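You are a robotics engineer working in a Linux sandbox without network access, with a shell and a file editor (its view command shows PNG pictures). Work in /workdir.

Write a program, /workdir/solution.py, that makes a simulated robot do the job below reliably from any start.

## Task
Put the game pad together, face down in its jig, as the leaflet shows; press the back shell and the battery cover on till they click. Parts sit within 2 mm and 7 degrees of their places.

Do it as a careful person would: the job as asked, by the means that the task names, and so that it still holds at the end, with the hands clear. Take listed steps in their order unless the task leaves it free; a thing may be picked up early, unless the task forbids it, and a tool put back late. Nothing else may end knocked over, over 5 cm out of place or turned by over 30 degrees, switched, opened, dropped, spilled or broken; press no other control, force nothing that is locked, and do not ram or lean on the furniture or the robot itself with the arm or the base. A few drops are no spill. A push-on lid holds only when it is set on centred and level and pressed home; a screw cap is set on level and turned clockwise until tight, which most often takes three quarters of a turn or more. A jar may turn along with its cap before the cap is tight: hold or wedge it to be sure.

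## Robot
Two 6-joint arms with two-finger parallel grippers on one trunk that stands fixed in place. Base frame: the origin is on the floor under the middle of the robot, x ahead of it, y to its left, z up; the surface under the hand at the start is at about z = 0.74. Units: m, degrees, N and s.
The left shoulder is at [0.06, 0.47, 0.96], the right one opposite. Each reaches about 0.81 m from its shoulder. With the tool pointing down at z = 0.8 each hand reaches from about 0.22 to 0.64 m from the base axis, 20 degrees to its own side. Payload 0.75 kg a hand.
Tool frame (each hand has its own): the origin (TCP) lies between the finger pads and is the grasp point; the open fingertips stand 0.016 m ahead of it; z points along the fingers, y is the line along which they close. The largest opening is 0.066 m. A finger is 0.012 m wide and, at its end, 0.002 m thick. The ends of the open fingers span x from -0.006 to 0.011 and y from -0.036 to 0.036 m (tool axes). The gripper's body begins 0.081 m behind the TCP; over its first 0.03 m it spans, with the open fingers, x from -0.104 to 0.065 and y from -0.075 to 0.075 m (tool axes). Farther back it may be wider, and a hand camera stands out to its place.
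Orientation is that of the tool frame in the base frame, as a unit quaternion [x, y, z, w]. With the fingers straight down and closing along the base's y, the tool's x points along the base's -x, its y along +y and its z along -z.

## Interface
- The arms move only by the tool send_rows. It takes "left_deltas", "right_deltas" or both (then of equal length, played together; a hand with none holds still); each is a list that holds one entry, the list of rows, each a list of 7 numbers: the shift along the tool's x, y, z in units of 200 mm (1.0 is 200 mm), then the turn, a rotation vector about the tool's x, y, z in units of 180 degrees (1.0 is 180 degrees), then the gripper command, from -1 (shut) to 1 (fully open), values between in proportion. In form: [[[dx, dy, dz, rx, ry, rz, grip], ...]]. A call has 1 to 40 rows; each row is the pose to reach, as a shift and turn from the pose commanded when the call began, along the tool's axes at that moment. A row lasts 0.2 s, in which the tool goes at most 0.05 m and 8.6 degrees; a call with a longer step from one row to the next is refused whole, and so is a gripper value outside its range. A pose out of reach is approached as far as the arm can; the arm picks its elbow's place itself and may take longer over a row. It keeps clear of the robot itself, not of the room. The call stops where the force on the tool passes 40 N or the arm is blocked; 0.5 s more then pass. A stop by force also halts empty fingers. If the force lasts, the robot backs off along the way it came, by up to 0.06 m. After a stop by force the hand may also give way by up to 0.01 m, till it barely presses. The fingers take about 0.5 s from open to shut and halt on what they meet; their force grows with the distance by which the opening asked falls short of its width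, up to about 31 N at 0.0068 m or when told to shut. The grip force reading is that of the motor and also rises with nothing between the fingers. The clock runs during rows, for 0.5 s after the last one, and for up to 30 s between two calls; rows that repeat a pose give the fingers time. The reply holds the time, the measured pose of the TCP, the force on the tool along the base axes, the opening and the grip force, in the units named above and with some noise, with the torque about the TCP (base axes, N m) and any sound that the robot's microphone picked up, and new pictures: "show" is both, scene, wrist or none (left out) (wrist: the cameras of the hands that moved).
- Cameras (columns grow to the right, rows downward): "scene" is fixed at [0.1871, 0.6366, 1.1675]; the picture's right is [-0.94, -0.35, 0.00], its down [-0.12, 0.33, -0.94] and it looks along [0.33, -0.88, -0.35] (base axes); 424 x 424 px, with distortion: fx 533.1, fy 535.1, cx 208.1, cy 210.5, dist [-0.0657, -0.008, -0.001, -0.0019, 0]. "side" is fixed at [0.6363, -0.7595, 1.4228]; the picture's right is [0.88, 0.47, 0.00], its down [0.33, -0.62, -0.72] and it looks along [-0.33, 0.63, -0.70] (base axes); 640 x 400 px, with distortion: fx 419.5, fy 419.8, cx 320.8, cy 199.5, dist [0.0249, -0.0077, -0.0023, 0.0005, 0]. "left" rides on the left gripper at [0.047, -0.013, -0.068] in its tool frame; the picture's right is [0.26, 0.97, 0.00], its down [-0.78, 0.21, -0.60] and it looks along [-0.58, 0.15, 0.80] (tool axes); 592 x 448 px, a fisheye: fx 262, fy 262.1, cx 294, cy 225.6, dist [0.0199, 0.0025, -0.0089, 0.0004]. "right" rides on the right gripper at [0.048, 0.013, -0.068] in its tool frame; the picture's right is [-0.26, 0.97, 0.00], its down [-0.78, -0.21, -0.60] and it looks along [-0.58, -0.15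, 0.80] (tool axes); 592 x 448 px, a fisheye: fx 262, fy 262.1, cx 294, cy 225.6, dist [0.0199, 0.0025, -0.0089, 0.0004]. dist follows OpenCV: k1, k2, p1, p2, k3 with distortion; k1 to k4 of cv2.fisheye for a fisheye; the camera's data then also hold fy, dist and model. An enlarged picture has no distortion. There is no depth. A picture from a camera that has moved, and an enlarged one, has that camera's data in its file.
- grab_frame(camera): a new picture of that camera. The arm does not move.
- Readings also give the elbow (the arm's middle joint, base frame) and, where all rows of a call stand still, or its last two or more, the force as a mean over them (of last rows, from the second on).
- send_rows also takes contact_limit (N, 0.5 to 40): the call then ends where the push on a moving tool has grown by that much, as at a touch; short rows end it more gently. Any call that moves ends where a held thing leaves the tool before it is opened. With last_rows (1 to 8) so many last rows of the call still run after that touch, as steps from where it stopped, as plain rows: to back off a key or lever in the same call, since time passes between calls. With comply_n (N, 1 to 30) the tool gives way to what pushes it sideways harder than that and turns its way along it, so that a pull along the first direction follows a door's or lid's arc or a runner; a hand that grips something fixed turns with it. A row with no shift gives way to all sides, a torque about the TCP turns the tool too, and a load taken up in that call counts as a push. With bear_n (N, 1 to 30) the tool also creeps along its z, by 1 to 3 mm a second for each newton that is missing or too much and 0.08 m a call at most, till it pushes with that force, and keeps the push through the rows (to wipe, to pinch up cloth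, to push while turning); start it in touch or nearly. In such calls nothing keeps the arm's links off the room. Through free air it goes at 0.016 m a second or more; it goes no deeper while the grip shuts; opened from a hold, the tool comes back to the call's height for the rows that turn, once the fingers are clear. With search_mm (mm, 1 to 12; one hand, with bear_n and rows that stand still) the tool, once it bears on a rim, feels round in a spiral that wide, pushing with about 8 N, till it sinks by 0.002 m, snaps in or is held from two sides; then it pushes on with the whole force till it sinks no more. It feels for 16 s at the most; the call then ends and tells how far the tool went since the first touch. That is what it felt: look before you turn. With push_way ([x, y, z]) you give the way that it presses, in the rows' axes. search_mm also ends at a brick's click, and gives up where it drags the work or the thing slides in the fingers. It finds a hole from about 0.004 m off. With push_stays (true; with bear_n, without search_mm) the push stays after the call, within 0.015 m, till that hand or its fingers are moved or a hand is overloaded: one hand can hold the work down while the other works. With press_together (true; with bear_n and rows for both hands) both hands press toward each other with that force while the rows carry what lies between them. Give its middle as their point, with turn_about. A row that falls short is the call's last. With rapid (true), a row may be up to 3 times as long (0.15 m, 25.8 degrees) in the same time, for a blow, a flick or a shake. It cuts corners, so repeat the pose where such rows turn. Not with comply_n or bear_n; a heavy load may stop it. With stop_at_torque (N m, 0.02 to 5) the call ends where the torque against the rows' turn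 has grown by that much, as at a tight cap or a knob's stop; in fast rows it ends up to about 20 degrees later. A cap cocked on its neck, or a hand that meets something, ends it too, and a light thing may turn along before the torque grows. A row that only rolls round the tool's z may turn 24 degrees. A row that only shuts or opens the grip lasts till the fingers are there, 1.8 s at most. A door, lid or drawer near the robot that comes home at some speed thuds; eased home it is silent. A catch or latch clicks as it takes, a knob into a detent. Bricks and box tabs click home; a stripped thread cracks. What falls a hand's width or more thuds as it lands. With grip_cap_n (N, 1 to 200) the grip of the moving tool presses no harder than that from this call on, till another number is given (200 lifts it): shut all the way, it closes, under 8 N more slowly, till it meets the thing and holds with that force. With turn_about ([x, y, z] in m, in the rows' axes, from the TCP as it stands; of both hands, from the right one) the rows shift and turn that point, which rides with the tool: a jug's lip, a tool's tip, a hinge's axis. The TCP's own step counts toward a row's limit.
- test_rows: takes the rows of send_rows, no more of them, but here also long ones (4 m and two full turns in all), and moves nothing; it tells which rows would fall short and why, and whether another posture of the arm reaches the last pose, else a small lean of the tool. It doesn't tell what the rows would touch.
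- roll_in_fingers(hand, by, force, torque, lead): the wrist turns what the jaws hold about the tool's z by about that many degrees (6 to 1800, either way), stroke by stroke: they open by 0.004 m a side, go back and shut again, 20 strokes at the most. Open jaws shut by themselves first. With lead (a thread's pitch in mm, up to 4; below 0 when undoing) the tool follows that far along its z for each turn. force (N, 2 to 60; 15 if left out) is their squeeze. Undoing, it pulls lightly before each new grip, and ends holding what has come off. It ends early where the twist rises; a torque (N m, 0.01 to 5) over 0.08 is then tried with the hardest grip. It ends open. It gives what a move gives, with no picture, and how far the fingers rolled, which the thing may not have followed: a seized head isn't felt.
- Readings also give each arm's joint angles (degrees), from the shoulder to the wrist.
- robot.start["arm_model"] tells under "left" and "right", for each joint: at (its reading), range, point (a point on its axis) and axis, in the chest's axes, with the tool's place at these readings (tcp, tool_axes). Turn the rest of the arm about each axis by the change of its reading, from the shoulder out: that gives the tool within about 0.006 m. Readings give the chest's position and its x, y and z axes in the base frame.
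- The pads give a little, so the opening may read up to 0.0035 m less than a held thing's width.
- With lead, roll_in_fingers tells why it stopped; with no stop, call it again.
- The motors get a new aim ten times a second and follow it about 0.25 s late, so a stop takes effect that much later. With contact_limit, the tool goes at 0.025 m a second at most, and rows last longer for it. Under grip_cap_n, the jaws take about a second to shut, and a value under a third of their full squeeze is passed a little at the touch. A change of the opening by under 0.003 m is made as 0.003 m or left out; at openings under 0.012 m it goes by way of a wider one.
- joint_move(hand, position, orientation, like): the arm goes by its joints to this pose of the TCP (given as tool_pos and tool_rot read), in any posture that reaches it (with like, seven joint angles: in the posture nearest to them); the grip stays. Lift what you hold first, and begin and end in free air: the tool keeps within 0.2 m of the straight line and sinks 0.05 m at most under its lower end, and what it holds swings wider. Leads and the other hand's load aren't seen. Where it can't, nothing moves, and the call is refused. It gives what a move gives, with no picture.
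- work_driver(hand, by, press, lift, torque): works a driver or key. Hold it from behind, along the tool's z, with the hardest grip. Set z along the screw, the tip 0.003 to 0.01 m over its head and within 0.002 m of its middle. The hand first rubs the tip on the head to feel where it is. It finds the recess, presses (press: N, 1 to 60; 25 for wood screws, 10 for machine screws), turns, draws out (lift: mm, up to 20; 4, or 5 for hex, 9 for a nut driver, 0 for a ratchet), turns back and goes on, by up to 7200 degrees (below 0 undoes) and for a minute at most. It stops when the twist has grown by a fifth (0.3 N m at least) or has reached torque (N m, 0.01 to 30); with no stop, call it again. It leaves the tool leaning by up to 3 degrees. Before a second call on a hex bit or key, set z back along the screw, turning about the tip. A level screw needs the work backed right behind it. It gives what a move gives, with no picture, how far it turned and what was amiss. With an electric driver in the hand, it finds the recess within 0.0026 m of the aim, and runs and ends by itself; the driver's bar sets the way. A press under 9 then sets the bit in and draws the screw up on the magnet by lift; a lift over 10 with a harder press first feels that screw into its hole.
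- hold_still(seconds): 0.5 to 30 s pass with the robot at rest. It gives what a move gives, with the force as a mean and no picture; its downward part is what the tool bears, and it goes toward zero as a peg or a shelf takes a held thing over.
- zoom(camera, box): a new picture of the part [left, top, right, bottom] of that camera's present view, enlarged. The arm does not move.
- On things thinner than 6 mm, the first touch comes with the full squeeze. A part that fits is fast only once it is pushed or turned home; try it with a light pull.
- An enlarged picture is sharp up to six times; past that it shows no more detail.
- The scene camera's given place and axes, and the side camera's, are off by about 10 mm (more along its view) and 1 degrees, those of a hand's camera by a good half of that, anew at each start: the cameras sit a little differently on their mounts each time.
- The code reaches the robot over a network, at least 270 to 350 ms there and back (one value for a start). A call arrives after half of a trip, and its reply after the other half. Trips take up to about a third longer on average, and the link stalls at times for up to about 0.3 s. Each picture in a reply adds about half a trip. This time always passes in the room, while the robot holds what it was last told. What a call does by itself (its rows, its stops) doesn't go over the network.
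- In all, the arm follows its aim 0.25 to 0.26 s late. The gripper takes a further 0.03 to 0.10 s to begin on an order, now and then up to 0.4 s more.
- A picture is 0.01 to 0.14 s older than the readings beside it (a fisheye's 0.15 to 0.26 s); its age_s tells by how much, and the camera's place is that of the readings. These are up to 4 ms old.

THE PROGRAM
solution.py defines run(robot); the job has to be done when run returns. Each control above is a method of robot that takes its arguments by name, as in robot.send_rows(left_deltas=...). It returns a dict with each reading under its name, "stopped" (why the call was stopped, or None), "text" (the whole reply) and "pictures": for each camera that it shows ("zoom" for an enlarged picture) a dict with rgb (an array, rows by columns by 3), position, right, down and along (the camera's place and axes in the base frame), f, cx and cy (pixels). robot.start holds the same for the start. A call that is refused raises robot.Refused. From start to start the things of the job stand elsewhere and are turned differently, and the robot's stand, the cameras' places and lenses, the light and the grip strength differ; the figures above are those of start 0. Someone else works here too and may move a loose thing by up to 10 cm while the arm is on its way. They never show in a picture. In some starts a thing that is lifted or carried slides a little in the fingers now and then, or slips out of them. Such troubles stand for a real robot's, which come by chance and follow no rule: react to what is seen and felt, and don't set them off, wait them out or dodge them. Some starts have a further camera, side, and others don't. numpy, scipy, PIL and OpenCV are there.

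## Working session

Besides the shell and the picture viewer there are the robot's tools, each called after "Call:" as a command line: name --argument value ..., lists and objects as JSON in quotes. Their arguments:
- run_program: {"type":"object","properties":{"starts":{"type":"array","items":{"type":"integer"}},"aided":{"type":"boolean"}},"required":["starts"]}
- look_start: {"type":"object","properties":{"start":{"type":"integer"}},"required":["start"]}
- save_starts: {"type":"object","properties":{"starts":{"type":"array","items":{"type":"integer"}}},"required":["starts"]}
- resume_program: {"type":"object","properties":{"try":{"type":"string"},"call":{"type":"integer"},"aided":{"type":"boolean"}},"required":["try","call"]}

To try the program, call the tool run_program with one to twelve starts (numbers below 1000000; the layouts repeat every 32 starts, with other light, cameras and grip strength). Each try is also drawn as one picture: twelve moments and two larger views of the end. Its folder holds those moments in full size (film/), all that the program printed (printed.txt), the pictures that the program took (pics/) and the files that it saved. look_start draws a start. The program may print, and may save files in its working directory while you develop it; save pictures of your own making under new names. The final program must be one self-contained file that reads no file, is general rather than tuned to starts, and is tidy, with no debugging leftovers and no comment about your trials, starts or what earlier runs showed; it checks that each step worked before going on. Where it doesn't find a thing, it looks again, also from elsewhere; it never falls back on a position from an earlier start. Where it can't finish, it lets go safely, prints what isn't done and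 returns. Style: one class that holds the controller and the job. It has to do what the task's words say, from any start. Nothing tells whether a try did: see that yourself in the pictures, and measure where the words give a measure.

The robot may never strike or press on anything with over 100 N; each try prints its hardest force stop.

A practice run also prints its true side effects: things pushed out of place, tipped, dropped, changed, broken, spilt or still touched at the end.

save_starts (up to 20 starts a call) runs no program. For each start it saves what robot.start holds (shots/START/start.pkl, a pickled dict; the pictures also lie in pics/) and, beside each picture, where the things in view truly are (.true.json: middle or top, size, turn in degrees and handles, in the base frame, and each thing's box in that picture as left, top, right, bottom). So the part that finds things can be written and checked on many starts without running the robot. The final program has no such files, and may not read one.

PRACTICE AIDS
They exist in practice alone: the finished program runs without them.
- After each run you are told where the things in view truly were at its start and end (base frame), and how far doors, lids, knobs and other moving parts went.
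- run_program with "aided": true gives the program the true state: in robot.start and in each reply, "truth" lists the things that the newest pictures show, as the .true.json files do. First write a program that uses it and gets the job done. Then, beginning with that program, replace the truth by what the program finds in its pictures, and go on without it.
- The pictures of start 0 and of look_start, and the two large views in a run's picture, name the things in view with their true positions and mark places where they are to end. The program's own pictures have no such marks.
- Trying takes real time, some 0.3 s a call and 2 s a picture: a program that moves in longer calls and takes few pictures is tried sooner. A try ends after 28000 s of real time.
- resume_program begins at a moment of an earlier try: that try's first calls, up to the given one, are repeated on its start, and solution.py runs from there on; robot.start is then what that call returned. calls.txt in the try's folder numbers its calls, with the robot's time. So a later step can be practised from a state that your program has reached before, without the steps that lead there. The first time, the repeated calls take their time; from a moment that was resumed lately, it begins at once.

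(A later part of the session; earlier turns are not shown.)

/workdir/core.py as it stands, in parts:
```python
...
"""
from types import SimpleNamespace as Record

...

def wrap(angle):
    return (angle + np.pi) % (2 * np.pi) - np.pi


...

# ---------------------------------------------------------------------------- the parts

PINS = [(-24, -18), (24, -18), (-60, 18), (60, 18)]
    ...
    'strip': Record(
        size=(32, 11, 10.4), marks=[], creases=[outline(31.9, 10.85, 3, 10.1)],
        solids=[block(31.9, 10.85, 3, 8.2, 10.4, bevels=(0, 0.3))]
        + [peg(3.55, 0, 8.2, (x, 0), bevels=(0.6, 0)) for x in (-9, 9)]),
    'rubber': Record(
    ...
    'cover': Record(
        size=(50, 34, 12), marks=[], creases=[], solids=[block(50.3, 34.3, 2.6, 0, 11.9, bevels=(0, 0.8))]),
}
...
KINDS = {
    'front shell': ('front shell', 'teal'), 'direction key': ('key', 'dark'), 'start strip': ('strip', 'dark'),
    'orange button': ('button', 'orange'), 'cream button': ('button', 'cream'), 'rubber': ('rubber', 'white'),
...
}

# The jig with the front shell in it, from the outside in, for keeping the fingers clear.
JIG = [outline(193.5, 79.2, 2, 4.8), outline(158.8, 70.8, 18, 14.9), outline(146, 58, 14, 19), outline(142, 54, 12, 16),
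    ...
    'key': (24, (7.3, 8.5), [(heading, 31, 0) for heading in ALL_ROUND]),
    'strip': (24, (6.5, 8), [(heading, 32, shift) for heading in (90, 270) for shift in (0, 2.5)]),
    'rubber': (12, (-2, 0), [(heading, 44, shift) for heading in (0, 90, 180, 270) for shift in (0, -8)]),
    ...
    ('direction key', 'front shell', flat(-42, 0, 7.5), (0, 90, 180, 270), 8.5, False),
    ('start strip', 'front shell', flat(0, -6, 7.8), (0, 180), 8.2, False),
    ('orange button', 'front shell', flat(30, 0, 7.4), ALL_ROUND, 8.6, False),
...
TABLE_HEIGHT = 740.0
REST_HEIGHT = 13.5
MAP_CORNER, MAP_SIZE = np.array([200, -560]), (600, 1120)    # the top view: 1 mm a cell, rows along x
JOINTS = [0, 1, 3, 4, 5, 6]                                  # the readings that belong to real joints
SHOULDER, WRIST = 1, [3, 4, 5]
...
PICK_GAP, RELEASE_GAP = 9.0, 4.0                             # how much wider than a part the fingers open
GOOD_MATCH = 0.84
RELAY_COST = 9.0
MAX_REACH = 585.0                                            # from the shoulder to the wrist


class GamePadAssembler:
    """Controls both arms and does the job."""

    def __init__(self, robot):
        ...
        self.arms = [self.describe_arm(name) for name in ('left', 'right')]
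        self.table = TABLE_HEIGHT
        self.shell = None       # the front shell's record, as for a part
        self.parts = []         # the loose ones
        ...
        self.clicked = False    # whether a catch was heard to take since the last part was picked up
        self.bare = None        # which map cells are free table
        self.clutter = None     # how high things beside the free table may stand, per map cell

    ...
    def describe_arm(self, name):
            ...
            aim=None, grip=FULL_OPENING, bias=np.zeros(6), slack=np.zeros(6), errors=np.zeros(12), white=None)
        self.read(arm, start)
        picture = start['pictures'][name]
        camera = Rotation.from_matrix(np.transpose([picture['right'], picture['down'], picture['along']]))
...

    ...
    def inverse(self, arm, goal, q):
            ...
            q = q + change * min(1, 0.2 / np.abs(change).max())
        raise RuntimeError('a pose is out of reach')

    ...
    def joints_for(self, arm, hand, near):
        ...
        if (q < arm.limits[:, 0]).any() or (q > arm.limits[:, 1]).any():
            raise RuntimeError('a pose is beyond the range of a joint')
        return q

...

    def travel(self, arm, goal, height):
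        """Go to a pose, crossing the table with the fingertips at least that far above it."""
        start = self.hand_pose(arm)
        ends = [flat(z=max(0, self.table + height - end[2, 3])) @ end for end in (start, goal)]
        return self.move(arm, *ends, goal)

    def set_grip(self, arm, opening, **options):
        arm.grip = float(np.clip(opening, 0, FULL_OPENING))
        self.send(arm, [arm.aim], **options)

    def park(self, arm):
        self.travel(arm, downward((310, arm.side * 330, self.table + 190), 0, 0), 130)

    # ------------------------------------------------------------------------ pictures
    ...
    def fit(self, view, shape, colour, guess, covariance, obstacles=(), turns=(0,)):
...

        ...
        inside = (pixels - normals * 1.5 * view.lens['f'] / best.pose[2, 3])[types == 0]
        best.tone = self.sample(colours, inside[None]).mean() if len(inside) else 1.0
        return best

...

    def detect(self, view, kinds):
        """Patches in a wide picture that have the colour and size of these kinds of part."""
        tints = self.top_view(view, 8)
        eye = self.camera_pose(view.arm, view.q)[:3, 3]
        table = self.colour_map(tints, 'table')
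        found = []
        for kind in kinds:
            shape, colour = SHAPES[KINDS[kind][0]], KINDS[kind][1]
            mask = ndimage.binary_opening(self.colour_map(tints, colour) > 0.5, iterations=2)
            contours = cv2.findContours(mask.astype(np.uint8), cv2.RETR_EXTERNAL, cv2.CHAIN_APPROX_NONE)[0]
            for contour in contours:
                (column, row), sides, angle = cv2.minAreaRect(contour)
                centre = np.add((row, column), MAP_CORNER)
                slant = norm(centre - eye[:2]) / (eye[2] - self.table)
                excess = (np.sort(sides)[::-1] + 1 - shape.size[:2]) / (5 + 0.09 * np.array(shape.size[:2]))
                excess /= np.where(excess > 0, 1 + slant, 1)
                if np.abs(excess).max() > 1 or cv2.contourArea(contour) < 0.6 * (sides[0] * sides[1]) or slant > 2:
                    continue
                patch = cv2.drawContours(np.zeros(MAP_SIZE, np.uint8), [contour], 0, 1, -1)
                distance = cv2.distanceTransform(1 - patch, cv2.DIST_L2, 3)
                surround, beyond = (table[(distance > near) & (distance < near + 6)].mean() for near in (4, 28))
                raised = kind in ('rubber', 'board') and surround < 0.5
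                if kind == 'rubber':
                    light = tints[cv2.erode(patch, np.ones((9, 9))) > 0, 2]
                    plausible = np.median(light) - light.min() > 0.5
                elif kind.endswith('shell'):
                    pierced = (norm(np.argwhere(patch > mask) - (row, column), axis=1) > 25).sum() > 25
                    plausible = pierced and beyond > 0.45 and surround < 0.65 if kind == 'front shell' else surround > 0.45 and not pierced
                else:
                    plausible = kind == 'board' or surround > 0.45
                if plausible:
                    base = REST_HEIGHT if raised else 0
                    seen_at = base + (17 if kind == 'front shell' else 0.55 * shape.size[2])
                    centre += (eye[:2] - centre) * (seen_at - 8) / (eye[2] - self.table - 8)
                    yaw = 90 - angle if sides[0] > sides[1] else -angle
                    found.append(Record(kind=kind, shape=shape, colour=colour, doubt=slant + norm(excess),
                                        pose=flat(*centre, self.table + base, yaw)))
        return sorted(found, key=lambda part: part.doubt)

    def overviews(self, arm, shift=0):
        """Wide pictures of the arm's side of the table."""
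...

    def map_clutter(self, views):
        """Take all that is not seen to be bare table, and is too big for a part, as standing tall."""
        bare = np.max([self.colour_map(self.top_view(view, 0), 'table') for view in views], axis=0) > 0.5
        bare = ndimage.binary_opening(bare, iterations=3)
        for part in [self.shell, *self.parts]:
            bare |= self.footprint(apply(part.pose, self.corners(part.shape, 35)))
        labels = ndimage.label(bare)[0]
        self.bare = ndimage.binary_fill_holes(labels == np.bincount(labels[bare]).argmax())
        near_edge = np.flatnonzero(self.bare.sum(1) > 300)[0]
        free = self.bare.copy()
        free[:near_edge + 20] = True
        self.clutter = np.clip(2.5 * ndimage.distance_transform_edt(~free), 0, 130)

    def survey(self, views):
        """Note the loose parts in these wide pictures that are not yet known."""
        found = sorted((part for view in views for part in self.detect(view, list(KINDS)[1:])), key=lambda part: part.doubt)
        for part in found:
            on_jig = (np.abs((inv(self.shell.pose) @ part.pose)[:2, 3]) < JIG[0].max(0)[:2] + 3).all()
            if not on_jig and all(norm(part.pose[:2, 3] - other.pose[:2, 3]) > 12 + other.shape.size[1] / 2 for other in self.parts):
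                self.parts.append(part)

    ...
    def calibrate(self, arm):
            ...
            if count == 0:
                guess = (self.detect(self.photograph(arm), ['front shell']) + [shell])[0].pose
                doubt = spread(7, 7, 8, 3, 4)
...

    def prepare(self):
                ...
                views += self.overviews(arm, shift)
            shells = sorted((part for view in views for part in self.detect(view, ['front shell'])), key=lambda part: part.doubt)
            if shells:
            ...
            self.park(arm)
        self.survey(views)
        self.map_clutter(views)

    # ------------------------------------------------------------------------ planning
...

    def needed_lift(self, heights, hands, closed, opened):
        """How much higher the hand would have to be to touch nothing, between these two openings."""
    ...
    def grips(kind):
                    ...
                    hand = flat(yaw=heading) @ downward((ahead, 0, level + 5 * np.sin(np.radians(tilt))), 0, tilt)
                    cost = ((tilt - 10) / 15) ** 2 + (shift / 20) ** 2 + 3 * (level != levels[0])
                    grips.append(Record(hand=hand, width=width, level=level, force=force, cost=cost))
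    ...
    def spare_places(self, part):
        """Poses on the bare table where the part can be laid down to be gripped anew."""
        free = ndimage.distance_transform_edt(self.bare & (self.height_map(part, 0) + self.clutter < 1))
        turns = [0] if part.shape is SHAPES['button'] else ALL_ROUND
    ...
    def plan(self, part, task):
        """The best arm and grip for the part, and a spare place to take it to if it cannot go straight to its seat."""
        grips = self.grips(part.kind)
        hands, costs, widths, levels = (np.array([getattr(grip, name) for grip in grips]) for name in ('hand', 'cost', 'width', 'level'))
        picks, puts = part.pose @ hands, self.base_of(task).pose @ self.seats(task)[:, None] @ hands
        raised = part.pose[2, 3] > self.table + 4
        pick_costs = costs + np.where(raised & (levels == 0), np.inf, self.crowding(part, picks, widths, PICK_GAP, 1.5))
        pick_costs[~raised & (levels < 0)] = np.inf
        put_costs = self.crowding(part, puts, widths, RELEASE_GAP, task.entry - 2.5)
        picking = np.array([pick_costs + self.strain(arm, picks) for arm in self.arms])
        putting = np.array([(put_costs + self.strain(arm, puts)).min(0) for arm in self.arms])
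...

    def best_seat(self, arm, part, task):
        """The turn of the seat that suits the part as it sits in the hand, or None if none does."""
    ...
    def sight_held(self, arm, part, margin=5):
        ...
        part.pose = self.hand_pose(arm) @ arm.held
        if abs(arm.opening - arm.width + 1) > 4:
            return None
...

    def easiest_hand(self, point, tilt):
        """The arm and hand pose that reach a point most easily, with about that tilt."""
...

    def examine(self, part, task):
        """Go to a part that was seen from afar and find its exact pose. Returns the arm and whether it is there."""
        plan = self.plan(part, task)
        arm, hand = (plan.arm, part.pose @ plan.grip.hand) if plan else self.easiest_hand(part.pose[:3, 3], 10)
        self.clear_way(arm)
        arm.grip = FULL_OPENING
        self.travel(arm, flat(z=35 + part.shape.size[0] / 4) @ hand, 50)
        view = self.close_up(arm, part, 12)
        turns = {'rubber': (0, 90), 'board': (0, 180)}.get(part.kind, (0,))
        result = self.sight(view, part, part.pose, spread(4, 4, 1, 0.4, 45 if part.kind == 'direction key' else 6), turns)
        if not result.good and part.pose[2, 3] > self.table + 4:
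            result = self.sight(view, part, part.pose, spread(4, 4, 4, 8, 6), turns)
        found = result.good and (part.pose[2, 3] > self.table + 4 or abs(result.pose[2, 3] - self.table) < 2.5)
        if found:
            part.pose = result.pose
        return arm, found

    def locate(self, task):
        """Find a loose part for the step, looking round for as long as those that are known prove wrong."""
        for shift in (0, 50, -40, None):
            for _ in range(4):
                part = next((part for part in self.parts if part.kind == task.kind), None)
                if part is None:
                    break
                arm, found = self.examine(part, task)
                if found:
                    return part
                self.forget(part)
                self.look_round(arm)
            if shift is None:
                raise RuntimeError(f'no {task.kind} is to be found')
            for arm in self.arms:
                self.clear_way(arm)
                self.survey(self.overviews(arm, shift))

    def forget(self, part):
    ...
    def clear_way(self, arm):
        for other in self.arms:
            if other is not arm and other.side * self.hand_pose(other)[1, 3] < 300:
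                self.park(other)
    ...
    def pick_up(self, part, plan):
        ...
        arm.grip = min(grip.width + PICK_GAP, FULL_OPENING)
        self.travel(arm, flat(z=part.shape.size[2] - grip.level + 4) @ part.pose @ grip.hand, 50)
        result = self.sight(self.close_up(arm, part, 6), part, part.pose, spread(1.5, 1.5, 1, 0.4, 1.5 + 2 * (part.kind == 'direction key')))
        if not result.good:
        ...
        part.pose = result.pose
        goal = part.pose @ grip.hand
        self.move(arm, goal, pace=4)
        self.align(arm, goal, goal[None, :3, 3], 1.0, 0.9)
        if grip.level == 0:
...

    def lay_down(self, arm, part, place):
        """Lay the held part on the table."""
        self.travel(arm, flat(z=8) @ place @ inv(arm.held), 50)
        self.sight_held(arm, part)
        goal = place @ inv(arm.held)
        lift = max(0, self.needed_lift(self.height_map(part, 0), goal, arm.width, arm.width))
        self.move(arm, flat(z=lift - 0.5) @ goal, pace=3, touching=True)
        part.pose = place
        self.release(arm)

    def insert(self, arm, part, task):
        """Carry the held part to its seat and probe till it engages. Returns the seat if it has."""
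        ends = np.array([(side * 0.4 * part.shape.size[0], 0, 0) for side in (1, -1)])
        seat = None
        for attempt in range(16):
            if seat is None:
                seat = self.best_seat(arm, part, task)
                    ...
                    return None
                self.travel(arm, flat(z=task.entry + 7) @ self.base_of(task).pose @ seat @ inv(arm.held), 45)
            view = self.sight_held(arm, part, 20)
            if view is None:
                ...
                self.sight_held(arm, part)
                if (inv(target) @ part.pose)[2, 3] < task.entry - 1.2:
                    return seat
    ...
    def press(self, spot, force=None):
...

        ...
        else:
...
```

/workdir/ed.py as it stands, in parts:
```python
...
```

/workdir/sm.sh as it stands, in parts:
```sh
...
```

```bash
cd /workdir && sed -i 's/r=s.refine(v,sh,f.r.pose,/r=s.refine(v,sh,inv(f.camera)@f.r.pose,/' t11.py && time python3 t11.py; python3 -c "
import json,glob
for t in json.load(open(glob.glob('shots/0/pics/*side*.true.json')[0]))['things'][:16]: print(t['name'],t['size'],t.get('foot_top_z'))"
```

```text
(np.float64(0.03882266749248346), np.float64(-1.0371786341062488), np.float64(0.47900956531101624), np.float64(0.12338426501311375))
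{'w': 10.85, 'b': 8.2, 't': 10.4, 'r': 3.55, 'pb': 0.6, 'bb': 0.26, 'tb': 0.3, 'x': 9, 'L': 31.65, 'cr': 3} [ 0.03 -1.19  0.51 -0.57]
{'w': 10.97, 'b': 8.08, 't': 10.4, 'r': 3.55, 'pb': 0.6, 'bb': 0.38, 'tb': 0.3, 'x': 9, 'L': 31.77, 'cr': 3} [ 0.03 -1.03  0.46 -0.19]
{'w': 10.97, 'b': 8.02, 't': 10.4, 'r': 3.55, 'pb': 0.6, 'bb': 0.38, 'tb': 0.3, 'x': 9, 'L': 31.83, 'cr': 3} [ 0.03 -0.98  0.44 -0.02]
orange pad button [0.013, 0.013, 0.012] [0.74, 0.751]
cream pad button [0.013, 0.013, 0.012] [0.74, 0.751]
cream pad button [0.013, 0.013, 0.012] [0.74, 0.751]
orange pad button [0.013, 0.013, 0.012] [0.74, 0.751]
direction key [0.031, 0.031, 0.012] [0.74, 0.751]
start key strip [0.032, 0.011, 0.01] [0.74, 0.75]
contact rubber [0.044, 0.044, 0.004] [0.754, 0.758]
contact rubber [0.044, 0.044, 0.004] [0.754, 0.758]
pad circuit board [0.132, 0.046, 0.007] [0.754, 0.761]
battery pack [0.041, 0.025, 0.009] [0.74, 0.749]
back shell [0.146, 0.058, 0.018] [0.74, 0.758]
battery cover [0.05, 0.034, 0.012] [0.74, 0.752]
front shell [0.146, 0.058, 0.018] [0.75, 0.768]
ribbed rest [0.156, 0.124, 0.014] [0.74, 0.754]
alcohol bottle [0.034, 0.034, 0.086] [0.74, 0.826]
polish bottle [0.031, 0.031, 0.072] [0.74, 0.812]
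real	0m30.502s
user	0m30.559s
sys	0m0.132s
```

```bash
cd /workdir && cp core.py old/core_026.py && python3 - <<'E'
from ed import *
P='core.py'
edit(P,
'''# ---------------------------------------------------------------------------- the parts
''','''def surface(shape, placed):
    """The corner points of a shape at a pose."""
    return apply(placed, np.vstack([body.points for body in shape.solids]))


def postures(shape):
    """The poses in which a shape can rest on level ground, with its middle over the origin; upright first."""
    profile = surface(shape, np.eye(4))[:, 1:]
    hull, poses = ConvexHull(profile), []
    for (y, z, offset), (a, b) in zip(hull.equations, hull.simplices):
        if y > -0.01 and norm(profile[a] - profile[b]) > 5.5:
            axes = rotation((-np.arctan2(y, -z), 0, 0))
            poses.append(pose((0, -axes[1, 2] * shape.size[2] / 2, -offset), axes))
    return sorted(poses, key=lean)


# ---------------------------------------------------------------------------- the parts
''',
'''creases=[outline(31.9, 10.85, 3, 10.1)],
        solids=[block(31.9, 10.85, 3, 8.2, 10.4, bevels=(0, 0.3))]
        + [peg(3.55, 0, 8.2, (x, 0)''','''creases=[outline(31.85, 11, 3, 10.1)],
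        solids=[block(31.85, 11, 3, 8, 10.4, bevels=(0.4, 0.3))]
        + [peg(3.55, 0, 8, (x, 0)''',
"flat(0, -6, 7.8), (0, 180), 8.2,","flat(0, -6, 8), (0, 180), 8,",
'''        size=(50, 34, 12), marks=[], creases=[], solids=[block(50.3, 34.3, 2.6, 0, 11.9, bevels=(0, 0.8))]),''',
'''        size=(50, 34, 12), marks=[], creases=[outline(46.4, 30.4, 0.5, 0), outline(48.7, 32.7, 1.8, 11.9)],
        solids=[block(50.3, 34.3, 2.6, 0, 11.9, bevels=(0, 0.8))]),''',
'''    'strip': (24, (6.5, 8), [(heading, 32, shift) for heading in (90, 270) for shift in (0, 2.5)]),''',
'''    'strip': (24, (6.5, 8), [(heading, 32, shift) for heading in (90, 270) for shift in (0, 2.5)] + [(0, 11, 0), (180, 11, 0)]),''',
'''cost = ((tilt - 10) / 15) ** 2 + (shift / 20) ** 2 + 3 * (level != levels[0])''',
'''cost = ((tilt - 10) / 15) ** 2 + (shift / 20) ** 2 + 3 * (level != levels[0]) + 8 * (width < 12)''',
'''REST_HEIGHT = 13.5
''','''REST_HEIGHT = 13.5
WORK_RADIUS = 420.0                                          # how far from the jig parts are sought and laid
''',
'''GOOD_MATCH = 0.84
''','''GOOD_MATCH = 0.84
TOPPLED = 35.0                                               # degrees of lean
''',
'''        self.table = TABLE_HEIGHT
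''','''        self.busy = self.arms[1]  # the arm that has the middle of the table
        self.table = TABLE_HEIGHT
''',
'''        self.read(arm, start)
''','''        arm.limits[3], arm.limits[4, 0] = (-2, 2), 0    # the wrist never flips over
        self.read(arm, start)
''',
'''        self.bare = None        # which map cells are free table
        self.clutter = None     # how high things beside the free table may stand, per map cell''',
'''        self.mat = None         # which map cells belong to the work area
        self.clutter = None     # how high the things that are no parts may stand, per map cell''',
'''        best.tone = self.sample(colours, inside[None]).mean() if len(inside) else 1.0
''','''        best.tone = 1.0
        if len(inside):
            rim, middle = self.sample(colours, np.array([inside, (inside + inside.mean(0)) / 2])).mean(1)
            best.tone = min(rim, middle + 0.15)
''',
'''        self.survey(views)
        self.map_clutter(views)
''','''        self.parts = [part for part in self.unknown_parts(views, list(KINDS)[1:]) if part.plausible]
        self.map_clutter(views)
        self.parts = [part for part in self.parts if self.mat[tuple(self.map_cells(part.pose[:3, 3]))]]
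''',
"(self.detect(self.photograph(arm), ['front shell']) + [shell])[0].pose","(self.front_shells([self.photograph(arm)]) + [shell])[0].pose",
"shells = sorted((part for view in views for part in self.detect(view, ['front shell'])), key=lambda part: part.doubt)","shells = self.front_shells(views)",
"self.bare & (self.height_map(part, 0) + self.clutter < 1))","self.mat & (self.height_map(part, 0) + self.clutter < 1))",
'''        picks, puts = part.pose @ hands, self.base_of(task).pose @ self.seats(task)[:, None] @ hands
        raised = part.pose[2, 3] > self.table + 4
        pick_costs = costs + np.where(raised & (levels == 0), np.inf, self.crowding(part, picks, widths, PICK_GAP, 1.5))
        pick_costs[~raised & (levels < 0)] = np.inf
''','''        raised = part.pose[2, 3] > self.table + 4
        picks = flat(z=0 if raised else self.table - part.pose[2, 3]) @ part.pose @ hands
        puts = self.base_of(task).pose @ self.seats(task)[:, None] @ hands
        pick_costs = costs + self.crowding(part, picks, widths, PICK_GAP, 1.5) + 30 * (raised & (levels == 0))
''',
'''        if abs(arm.opening - arm.width + 1) > 4:''','''        if not max(arm.width - 9, 6) < arm.opening < arm.width + 3:''',
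'''        for other in self.arms:
            if other is not arm and''','''        self.busy = arm
        for other in self.arms:
            if other is not arm and''',
'''        self.travel(arm, flat(z=part.shape.size[2] - grip.level + 4) @ part.pose @ grip.hand, 50)
''','''        goal = part.pose @ grip.hand
        self.travel(arm, flat(z=surface(part.shape, part.pose)[:, 2].max() + 4 - lowest_tip(goal)) @ goal, 50)
''',
'''def wrap(angle):''','''def lowest_tip(hand):
    """The height of the lowest corner of the fingertips."""
    return hand[2, 3] - 5 * abs(hand[2, 0])


def wrap(angle):''',
"apply(hand, np.array([(5, 0, 0), (-5, 0, 0)]))[:, 2].min()) @ hand","lowest_tip(hand)) @ hand",
'''                self.travel(arm, flat(z=task.entry + 7) @ self.base_of(task).pose @ seat @ inv(arm.held), 45)
''','''                above = flat(z=task.entry + 7) @ self.base_of(task).pose @ seat @ inv(arm.held)
                self.travel(arm, above, max(45, above[2, 3] - self.table + 14))
''',
'''                if (inv(target) @ part.pose)[2, 3] < task.entry - 1.2:''','''                if apply(inv(target) @ part.pose, ends)[:, 2].max() < task.entry - 1:''',
"rises.max() < 1 + 0.25 * attempt and lean(offset) < 4 + 0.5 * attempt","rises.max() < min(1.2 + 0.5 * attempt, 2) and lean(offset) < min(5 + attempt, 7)",
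'''        result = max((self.sight(view, part, guess, spread(1, 1, 1.5, 3, 1.5)) for guess in (target, part.pose)),
                     key=lambda result: (result.good, result.support))
''','''        result, other = (self.sight(view, part, guess, spread(0.7, 0.7, 0.8, 2, 1.5)) for guess in (target, part.pose))
        if (other.good, other.support) > (result.good, result.support + 4):
            result = other
''')
method(P,'travel','''
    def travel(self, arm, goal, height):
        """Go to a pose, crossing the table with the fingertips at least that far above it.

        Where the wrist cannot swing straight round, it takes an easy posture on the way.
        """
        start, end = (flat(z=max(0, self.table + height - hand[2, 3])) @ hand for hand in (self.hand_pose(arm), goal))
        try:
            self.move(arm, start, end, goal)
        except Unreachable:
            middle = self.easiest_hand((start + end)[:3, 3] / 2 + (0, 0, 70), 0, [arm])[1]
            self.move(arm, start, middle, end, goal)
''')
edit(P,"raise RuntimeError('a pose is out of reach')","raise Unreachable('a pose is out of reach')",
"raise RuntimeError('a pose is beyond the range of a joint')","raise Unreachable('a pose is beyond the range of a joint')",
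'''class GamePadAssembler:
    """Controls both arms and does the job."""
''','''class Unreachable(RuntimeError):
    """The arm cannot take a pose."""


class GamePadAssembler:
    """Controls both arms and does the job."""
''')
method(P,'detect','''
    def detect(self, view, kinds):
        """Patches in a wide picture that have the colour and size of these kinds of part.

        A plausible one also has the expected details and lies on the bare table or on the rest.
        """
        tints = self.top_view(view, 8)
        eye = self.camera_pose(view.arm, view.q)[:3, 3]
        table = self.colour_map(tints, 'table')
        ground = np.zeros(MAP_SIZE) if self.mat is None else self.ground_map(None)
        found = []
        for kind in kinds:
            shape, colour = SHAPES[KINDS[kind][0]], KINDS[kind][1]
            mask = ndimage.binary_opening(self.colour_map(tints, colour) > 0.5, iterations=2)
            for contour in cv2.findContours(mask.astype(np.uint8), cv2.RETR_EXTERNAL, cv2.CHAIN_APPROX_NONE)[0]:
                (column, row), sides, angle = cv2.minAreaRect(contour)
                centre = np.add((row, column), MAP_CORNER)
                slant = norm(centre - eye[:2]) / (eye[2] - self.table)
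                base = min(ground[tuple(self.map_cells(centre))], 40)
                size = (np.sort(sides)[::-1] + 1) * (1 - max(base - 8, 0) / (eye[2] - self.table))
                excess = (size - shape.size[:2]) / (5 + 0.09 * np.array(shape.size[:2]))
                excess /= np.where(excess > 0, 1 + slant, 1)
                fill = cv2.contourArea(contour) / max(sides[0] * sides[1], 1)
                if abs(excess[0]) > 1.3 or not -2.5 < excess[1] < 1.5 or fill < 0.45 or slant > 2:
                    continue
                patch = cv2.drawContours(np.zeros(MAP_SIZE, np.uint8), [contour], 0, 1, -1)
                distance = cv2.distanceTransform(1 - patch, cv2.DIST_L2, 3)
                surround, beyond = (table[(distance > near) & (distance < near + 6)].mean() for near in (4, 28))
                pierced = (norm(np.argwhere(patch > mask) - (row, column), axis=1) > 25).sum() > 25
                light = tints[cv2.erode(patch, np.ones((9, 9))) > 0, 2]
                plausible = np.abs(excess).max() < 1 and fill > 0.6 and {
                    'rubber': len(light) and np.median(light) - light.min() > 0.5, 'board': True,
                    'front shell': pierced and beyond > 0.45 and surround < 0.65,
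                    'back shell': surround > 0.45 and not pierced}.get(kind, surround > 0.45)
                if kind in ('rubber', 'board') and surround < 0.6:
                    base = max(base, REST_HEIGHT)
                seen_at = base + (17 if kind == 'front shell' else 0.55 * shape.size[2])
                centre += (eye[:2] - centre) * (seen_at - 8) / (eye[2] - self.table - 8)
                yaw = 90 - angle if sides[0] > sides[1] else -angle
                found.append(Record(kind=kind, shape=shape, colour=colour, pose=flat(*centre, self.table + base, yaw),
                                    plausible=plausible, doubt=slant + norm(excess) + 3 * (not plausible)))
        return found

    def front_shells(self, views):
        found = [part for view in views for part in self.detect(view, ['front shell']) if part.plausible]
        return sorted(found, key=lambda part: part.doubt)

    def unknown_parts(self, views, kinds):
        """What may be parts of these kinds in the wide pictures and is not yet known, the likeliest first."""
        found = []
        for part in sorted((part for view in views for part in self.detect(view, kinds)), key=lambda part: part.doubt):
            place = part.pose[:3, 3]
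            known = any(other.colour == part.colour and norm((other.pose[:3, 3] - place)[:2]) < 4 + other.shape.size[1] / 2
                        for other in self.fitted + self.parts + found if other.kind != 'back shell' or part.kind != 'cover')
            if not known and (self.mat is None or self.mat[tuple(self.map_cells(place))]):
                found.append(part)
        return found
''')
method(P,'map_clutter','''
    def map_clutter(self, views):
        """Map the work area. What is not bare table stands low within it, and tall beyond the table's borders."""
        bare = np.max([self.colour_map(self.top_view(view, 0), 'table') for view in views], axis=0) > 0.5
        bare = ndimage.binary_opening(bare, iterations=3) | self.footprint(apply(self.shell.pose, outline(220, 105, 5, 0)))
        whole = bare.copy()
        for part in self.parts:
            if part.shape.size[0] > 40:
                whole |= self.footprint(apply(part.pose, self.corners(part.shape, 35)))
            if part.pose[2, 3] < self.table + 4:
                bare |= self.footprint(apply(part.pose, self.corners(part.shape, 14)))
        labels = ndimage.label(whole)[0]
        whole = ndimage.binary_fill_holes(labels == np.bincount(labels[whole]).argmax())
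        distances = norm(np.moveaxis(np.indices(MAP_SIZE), 0, 2) + MAP_CORNER - self.shell.pose[:2, 3], axis=2)
        self.mat = ndimage.binary_erosion(whole, iterations=10) & (distances < WORK_RADIUS)
        low = ndimage.binary_opening(whole & ~bare, iterations=4)
        near_edge = np.flatnonzero(whole.sum(1) > 300)[0]
        whole[:near_edge + 20] = True
        self.clutter = np.clip(2.5 * ndimage.distance_transform_edt(~whole), (REST_HEIGHT - 2) * low, 130)
''')
method(P,'survey','')
edit(P,'''    def needed_lift(''','''    def ground_map(self, without):
        """How high a part would lie that has fallen there."""
        return np.maximum(self.height_map(without, 0), self.clutter)

    def needed_lift(''')
edit(P,'''    def best_seat(''','''    def plan_righting(self, part):
        """A plan to turn a toppled part as far toward upright as the wrist allows, and to lay it down so."""
        shape, force = part.shape, GRIPS[KINDS[part.kind][0]][0]
        width, round_part = shape.size[0], shape.size[0] == shape.size[1]
        axis = np.cross(part.pose[:3, 2], (0, 0, 1)) if round_part else part.pose[:3, 0]
        turns = ALL_ROUND if round_part and lean(part.pose) > 160 else (90, 270)
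        centre, tilts = apply(part.pose, np.array([0, 0, 0.65 * shape.size[2]])), range(-35, 50, 5)
        picks = np.array([downward(centre, np.degrees(np.arctan2(axis[1], axis[0])) + turn, tilt) @ flat(z=2)
                          for turn in turns for tilt in tilts])
        lifts = (self.needed_lift(self.height_map(part, 1), picks, width, width + PICK_GAP) + 1).clip(0)
        picks[:, 2, 3] += lifts
        pick_costs = np.where(lifts > 7, np.inf, lifts + self.crowding(part, picks, width, PICK_GAP, 1.5))
        spots = np.unique(self.spare_places(part)[:, :3, 3], axis=0)[::3] + (0, 0, 7)
        puts = np.array([[downward((0, 0, 0), heading, tilt) for heading in range(-150, 180, 30)] for tilt in tilts])
        puts = (np.array([pose(spot) for spot in spots])[:, None] @ puts[:, None]).reshape(len(tilts), -1, 4, 4)
        put_costs = self.crowding(part, puts, width, RELEASE_GAP, 0) + norm(puts[..., :3, 3] - centre, axis=-1) / 200
        leans = lean(puts[:, :1] @ inv(picks) @ part.pose)
        plans = []
        for arm in self.arms:
            putting = put_costs + self.strain(arm, puts)
            totals = leans / 2 + pick_costs + self.strain(arm, picks) + putting.min(1)[:, None]
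            totals[leans > lean(part.pose) - 30] = np.inf
            tilt, pick = np.unravel_index(totals.argmin(), totals.shape)
            grip = Record(hand=inv(part.pose) @ picks[pick], width=width, level=None, force=force)
            place = puts[tilt, putting[tilt].argmin()] @ inv(grip.hand)
            place[2, 3] += self.table - surface(shape, place)[:, 2].min()
            plans.append(Record(cost=totals.min(), arm=arm, grip=grip, spare=place))
        best = min(plans, key=lambda plan: plan.cost)
        return best if np.isfinite(best.cost) else None

    def best_seat(''',
'''        grips = self.grips(part.kind)
        hands, costs''','''        if lean(part.pose) > TOPPLED:
            return self.plan_righting(part) if part.shape.size[0] < FULL_OPENING - PICK_GAP else None
        grips = self.grips(part.kind)
        hands, costs''')
method(P,'easiest_hand','''
    def easiest_hand(self, point, tilt, arms):
        """The arm and hand pose that reach a point most easily, with about that tilt."""
        options = [(arm, downward(point, heading, leaning), ((leaning - tilt) / 15) ** 2)
                   for arm in arms for heading in range(-90, 91, 15) for leaning in range(0, 45, 5)]
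        return min(options, key=lambda option: self.strain(*option[:2]) + option[2])[:2]

    def search_pose(self, view, part):
        """Fit a part that may have fallen and may lie in any way near its supposed place."""
        shape, points = part.shape, surface(part.shape, part.pose)
        place = flat(*(points.min(0) + points.max(0))[:2] / 2, points[:, 2].min(), np.degrees(np.arctan2(*part.pose[1::-1, 0])))
        uneven = self.ground_map(part)[self.footprint(apply(part.pose, self.corners(shape, 8)))].max() > 2
        doubt = spread(4, 4, 4, 10, 12) if uneven else spread(4, 4, 1, 1.5, 12)
        results = [self.sight(view, part, place @ flat(yaw=yaw) @ posture, carry_spread(doubt, posture))
                   for posture in postures(shape)[:3 if part.kind in TOPPLING else 1]
                   for yaw in range(0, 360, 30 if shape.size[0] < 20 and 45 < lean(posture) < 135 else 90)]
        return max(results, key=lambda result: (result.good, result.support))
''')
edit(P,"self.easiest_hand(spot, 0)","self.easiest_hand(spot, 0, self.arms)",
'''# The jig with the front shell in it''','''TOPPLING = ('direction key', 'start strip', 'orange button', 'cream button', 'cover')

# The jig with the front shell in it''')
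method(P,'examine','''
    def examine(self, part, task):
        """Go to a part that was seen from afar and find its exact pose. Returns whether it is there."""
        plan = self.plan(part, task) if lean(part.pose) < TOPPLED else None
        arm, hand = (plan.arm, part.pose @ plan.grip.hand) if plan else self.easiest_hand(part.pose[:3, 3], 10, self.arms)
        if not np.isfinite(self.strain(arm, hand)):
            return False
        self.clear_way(arm)
        arm.grip = FULL_OPENING
        lift = self.needed_lift(self.ground_map(part), hand, FULL_OPENING, FULL_OPENING) + 15
        self.travel(arm, flat(z=max(lift, 35 + part.shape.size[0] / 4)) @ hand, 55)
        view = self.close_up(arm, part, 12)
        turns = {'rubber': (0, 90), 'board': (0, 180)}.get(part.kind, (0,))
        result = self.sight(view, part, part.pose, spread(4, 4, 1, 0.4, 45 if part.kind == 'direction key' else 6), turns)
        if not result.good or result.match < 0.95:
            other = self.search_pose(view, part)
            if (other.good, other.support) > (result.good, 1.1 * result.support + 4):
                result = other
        found = result.good and surface(part.shape, result.pose)[:, 2].min() > self.table - 3
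        if found:
            part.pose = result.pose
        return found

    def candidates(self, kind):
        """Where a part of that kind may lie, the likeliest first. It looks round ever more widely."""
        known = [part for part in self.parts if part.kind == kind]
        yield from known[:1]
        yield from self.unknown_parts([self.look_down(self.busy)], [kind])[:2]
        for shift in (0, 50, -40):
            for arm in sorted(self.arms, key=lambda arm: arm is not self.busy):
                self.clear_way(arm)
                yield from self.unknown_parts(self.overviews(arm, shift), [kind])[:3]
            yield from known[1:]
            known = []
''')
method(P,'locate','''
    def locate(self, task):
        """Find a loose part for the step, and put it first among the known ones."""
        tried = []
        for part in self.candidates(task.kind):
            self.forget(part)
            if sum(norm(part.pose[:2, 3] - place) < 10 for place in tried) < 2:
                tried.append(part.pose[:2, 3])
                if self.examine(part, task):
                    self.parts.insert(0, part)
                    return part
        raise RuntimeError(f'no {task.kind} is to be found')
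''')
method(P,'look_round','''
    def look_down(self, arm):
        """Rise from where the hand is and take a wide picture."""
        arm.grip = FULL_OPENING
        self.travel(arm, self.easiest_hand((*self.hand_pose(arm)[:2, 3], self.table + 130), 5, [arm])[1], 130)
        return self.photograph(arm)
''')
method(P,'install','''
    def bring(self, part, task):
        """Take the part one stage toward its seat. Returns the seat if the part was let go in it."""
        plan = self.plan(part, task)
        if plan is None:
            raise RuntimeError(f'the {task.kind} lies where it cannot be gripped')
        with suppress(Unreachable):
            if self.pick_up(part, plan):
                if plan.spare is not None:
                    self.lay_down(plan.arm, part, plan.spare)
                elif (seat := self.insert(plan.arm, part, task)) is not None:
                    self.release(plan.arm)
                    return seat
        self.put_back(plan.arm, part)

    def taken_seat(self, part, task):
        """The seat in which the part lies already, or None."""
        for seat in self.seats(task):
            offset = difference(self.base_of(task).pose @ seat, part.pose)
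            if norm(offset[:2]) < 2 and offset[2] < task.entry - 1 and norm(offset[3:]) < np.radians(9):
                return seat

    def install(self, task):
        """Do one step of the leaflet."""
        seat = None
        for _ in range(12):
            part = self.locate(task)
            seat = self.taken_seat(part, task) if seat is None else None
            if seat is None:
                seat = self.bring(part, task)
            if seat is not None and self.settle(self.busy, part, task, seat):
                self.forget(part)
                part.pose = self.base_of(task).pose @ seat
                self.fitted.append(part)
                return
        raise RuntimeError(f'the {task.kind} does not go into its place')
''')
method(P,'put_back','''
    def put_back(self, arm, part):
        """Lay down what the hand still holds. If it has lost the part, suppose that to lie below it."""
        if arm.grip > 0:
            return
        if arm.opening > 6:
            places = self.spare_places(part)
            hands = places @ inv(arm.held)
            costs = (self.strain(arm, hands, 12) + self.crowding(part, hands, arm.width, RELEASE_GAP, 20)
                     + norm(places[:, :3, 3] - part.pose[:3, 3], axis=1) / 100)
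            self.lay_down(arm, part, places[costs.argmin()])
        if arm.grip == 0:
            part.pose[2, 3] = self.table + np.median(self.ground_map(part)[self.footprint(surface(part.shape, part.pose))])
''')
method(P,'lay_down','''
    def lay_down(self, arm, part, place):
        """Lay the held part on the table, unless it is lost on the way."""
        self.travel(arm, flat(z=8) @ place @ inv(arm.held), 50)
        carried = arm.held
        if self.sight_held(arm, part) is None and arm.opening < max(arm.width - 9, 6):
            return
        if not np.isfinite(self.strain(arm, place @ inv(arm.held), 15)):
            place = place @ inv(carried) @ arm.held
            place[2, 3] += self.table - surface(part.shape, place)[:, 2].min()
        goal = place @ inv(arm.held)
        lift = max(0, self.needed_lift(self.height_map(part, 0), goal, arm.width, arm.width))
        self.move(arm, flat(z=lift - 0.5) @ goal, pace=3, touching=True)
        part.pose = place
        self.release(arm)
''')
edit(P,"from types import SimpleNamespace as Record","from contextlib import suppress\nfrom types import SimpleNamespace as Record")
edit('dev.py',"_wrap('examine',lambda s,r,p,t:(r[1],fmt(p.pose)))","_wrap('examine',lambda s,r,p,t:(r,fmt(p.pose)))\n_wrap('search_pose',lambda s,r,*a:(r.good,fmt(r.pose),round(r.match,2),round(r.support)))",
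"_wrap('survey',lambda s,r,*a:[p.kind[:8]+str(p.pose[:2,3].round().astype(int)) for p in s.parts])","_wrap('unknown_parts',lambda s,r,*a:[p.kind[:8]+str(p.pose[:3,3].round().astype(int))+f'{p.doubt:.1f}' for p in r if p.doubt<3 or len(a[1])==1])",
"_wrap('put_back',lambda s,r,*a:())","_wrap('lay_down',lambda s,r,*a:())",
"bare=getattr(s,'bare',None)","mat=s.mat","s.bare=D['bare']","s.mat=D.get('mat')","'clutter','bare']","'clutter','mat','busy']")
E
sed -i 's/PUT_BACK/SEARCH_POSE/' sm.sh
cat > t10.py <<'E'
from dev import *
from mont import mont
import io
ims=[]
for run in sys.argv[1:]:
    s,D=restore(run); views=D.views[:8]; s.parts=[]; s.fitted=[]; s.mat=None
    s.parts=[p for p in s.unknown_parts(views,list(KINDS)[1:]) if p.plausible]; s.map_clutter(views)
    s.parts=[p for p in s.parts if s.mat[tuple(s.map_cells(p.pose[:3,3]))]]
    print(run,len(s.parts),[(p.kind[:5],*p.pose[:3,3].round().astype(int).tolist()) for p in s.parts if len(s.parts)!=12 and (p.kind in('start strip','direction key','battery','cover') or sum(q.kind==p.kind for q in s.parts)!=(2 if p.kind[:3] in('ora','cre','rub') else 1))], sum(p.pose[2,3]>s.table+4 for p in s.parts))
    cells = np.moveaxis(np.indices(MAP_SIZE), 0, 2) + MAP_CORNER; acc=np.zeros(MAP_SIZE+(3,)); W=np.zeros(MAP_SIZE)
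    for v in views:
        cam=s.camera_pose(v.arm,v.q); P=apply(inv(cam),np.dstack([cells,np.full(MAP_SIZE,s.table)]))
        im=s.sample(v.rgb,s.project(v,P),cv2.BORDER_CONSTANT); w=(im.mean(2)>60)/norm(P,axis=2)**8+1e-30; acc+=im*w[...,None]; W+=w
    im=(acc/W[...,None]).astype(np.uint8)
    for m,c in ((s.clutter>1,(0,255,0)),(s.mat,(255,0,0))):
        cv2.drawContours(im,cv2.findContours(m.astype(np.uint8),cv2.RETR_LIST,cv2.CHAIN_APPROX_NONE)[0],-1,c,2)
    for p in s.parts: cv2.putText(im,p.kind[:5],tuple(int(x) for x in (p.pose[:2,3]-MAP_CORNER)[::-1]),0,.6,(255,0,255),2)
    ims.append(im)
mont(ims[:6],2,size=800)
E
python3 t10.py 026_start{15,3,7,13,12,4,2,5,6,9,10,11} 025_start{0,1,8,14} 2>&1 | cut -c1-260
```

```text
026_start15 12 [] 3
026_start3 12 [] 3
026_start7 13 [('start', 335, -81, 740), ('direc', 400, 31, 740), ('cover', 527, -194, 740), ('batte', 576, -35, 740), ('start', 441, -43, 740)] 3
026_start13 12 [] 3
026_start12 13 [('cream', 330, -337, 741), ('cream', 372, -52, 741), ('direc', 333, -125, 741), ('cover', 300, -254, 741), ('batte', 372, -271, 741), ('start', 557, -96, 741), ('cream', 409, 46, 741)] 3
026_start4 12 [] 3
026_start2 14 [('direc', 344, -75, 740), ('batte', 361, 126, 740), ('start', 440, -33, 740), ('start', 440, 1, 740), ('cover', 591, -318, 740), ('start', 599, 82, 740)] 3
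026_start5 13 [('direc', 363, -156, 740), ('batte', 353, -1, 740), ('cover', 480, -277, 740), ('start', 599, -126, 740), ('batte', 371, 5, 740)] 3
026_start6 12 [] 2
026_start9 13 [('direc', 401, -175, 741), ('batte', 384, 199, 741), ('start', 376, -37, 741), ('cover', 575, -23, 741), ('start', 448, -34, 741)] 3
026_start10 14 [('start', 394, -287, 740), ('direc', 382, -42, 740), ('batte', 307, 57, 740), ('cream', 398, -372, 740), ('cover', 383, 73, 740), ('start', 443, -60, 740), ('cream', 612, -244, 740), ('cream', 509, -7, 740)] 3
026_start11 13 [('start', 334, 32, 741), ('batte', 354, 127, 741), ('cover', 349, -138, 741), ('direc', 590, 17, 741), ('back ', 564, -202, 741), ('back ', 480, 16, 741)] 3
025_start0 13 [('start', 298, 8, 741), ('direc', 446, -338, 741), ('cover', 345, -277, 741), ('batte', 362, -416, 741), ('start', 439, -169, 741)] 3
025_start1 12 [] 3
025_start8 12 [] 3
025_start14 13 [('start', 303, 83, 741), ('cover', 396, -169, 741), ('batte', 395, 204, 741), ('direc', 510, 386, 741), ('back ', 534, -127, 741), ('back ', 487, 65, 741)] 3
```

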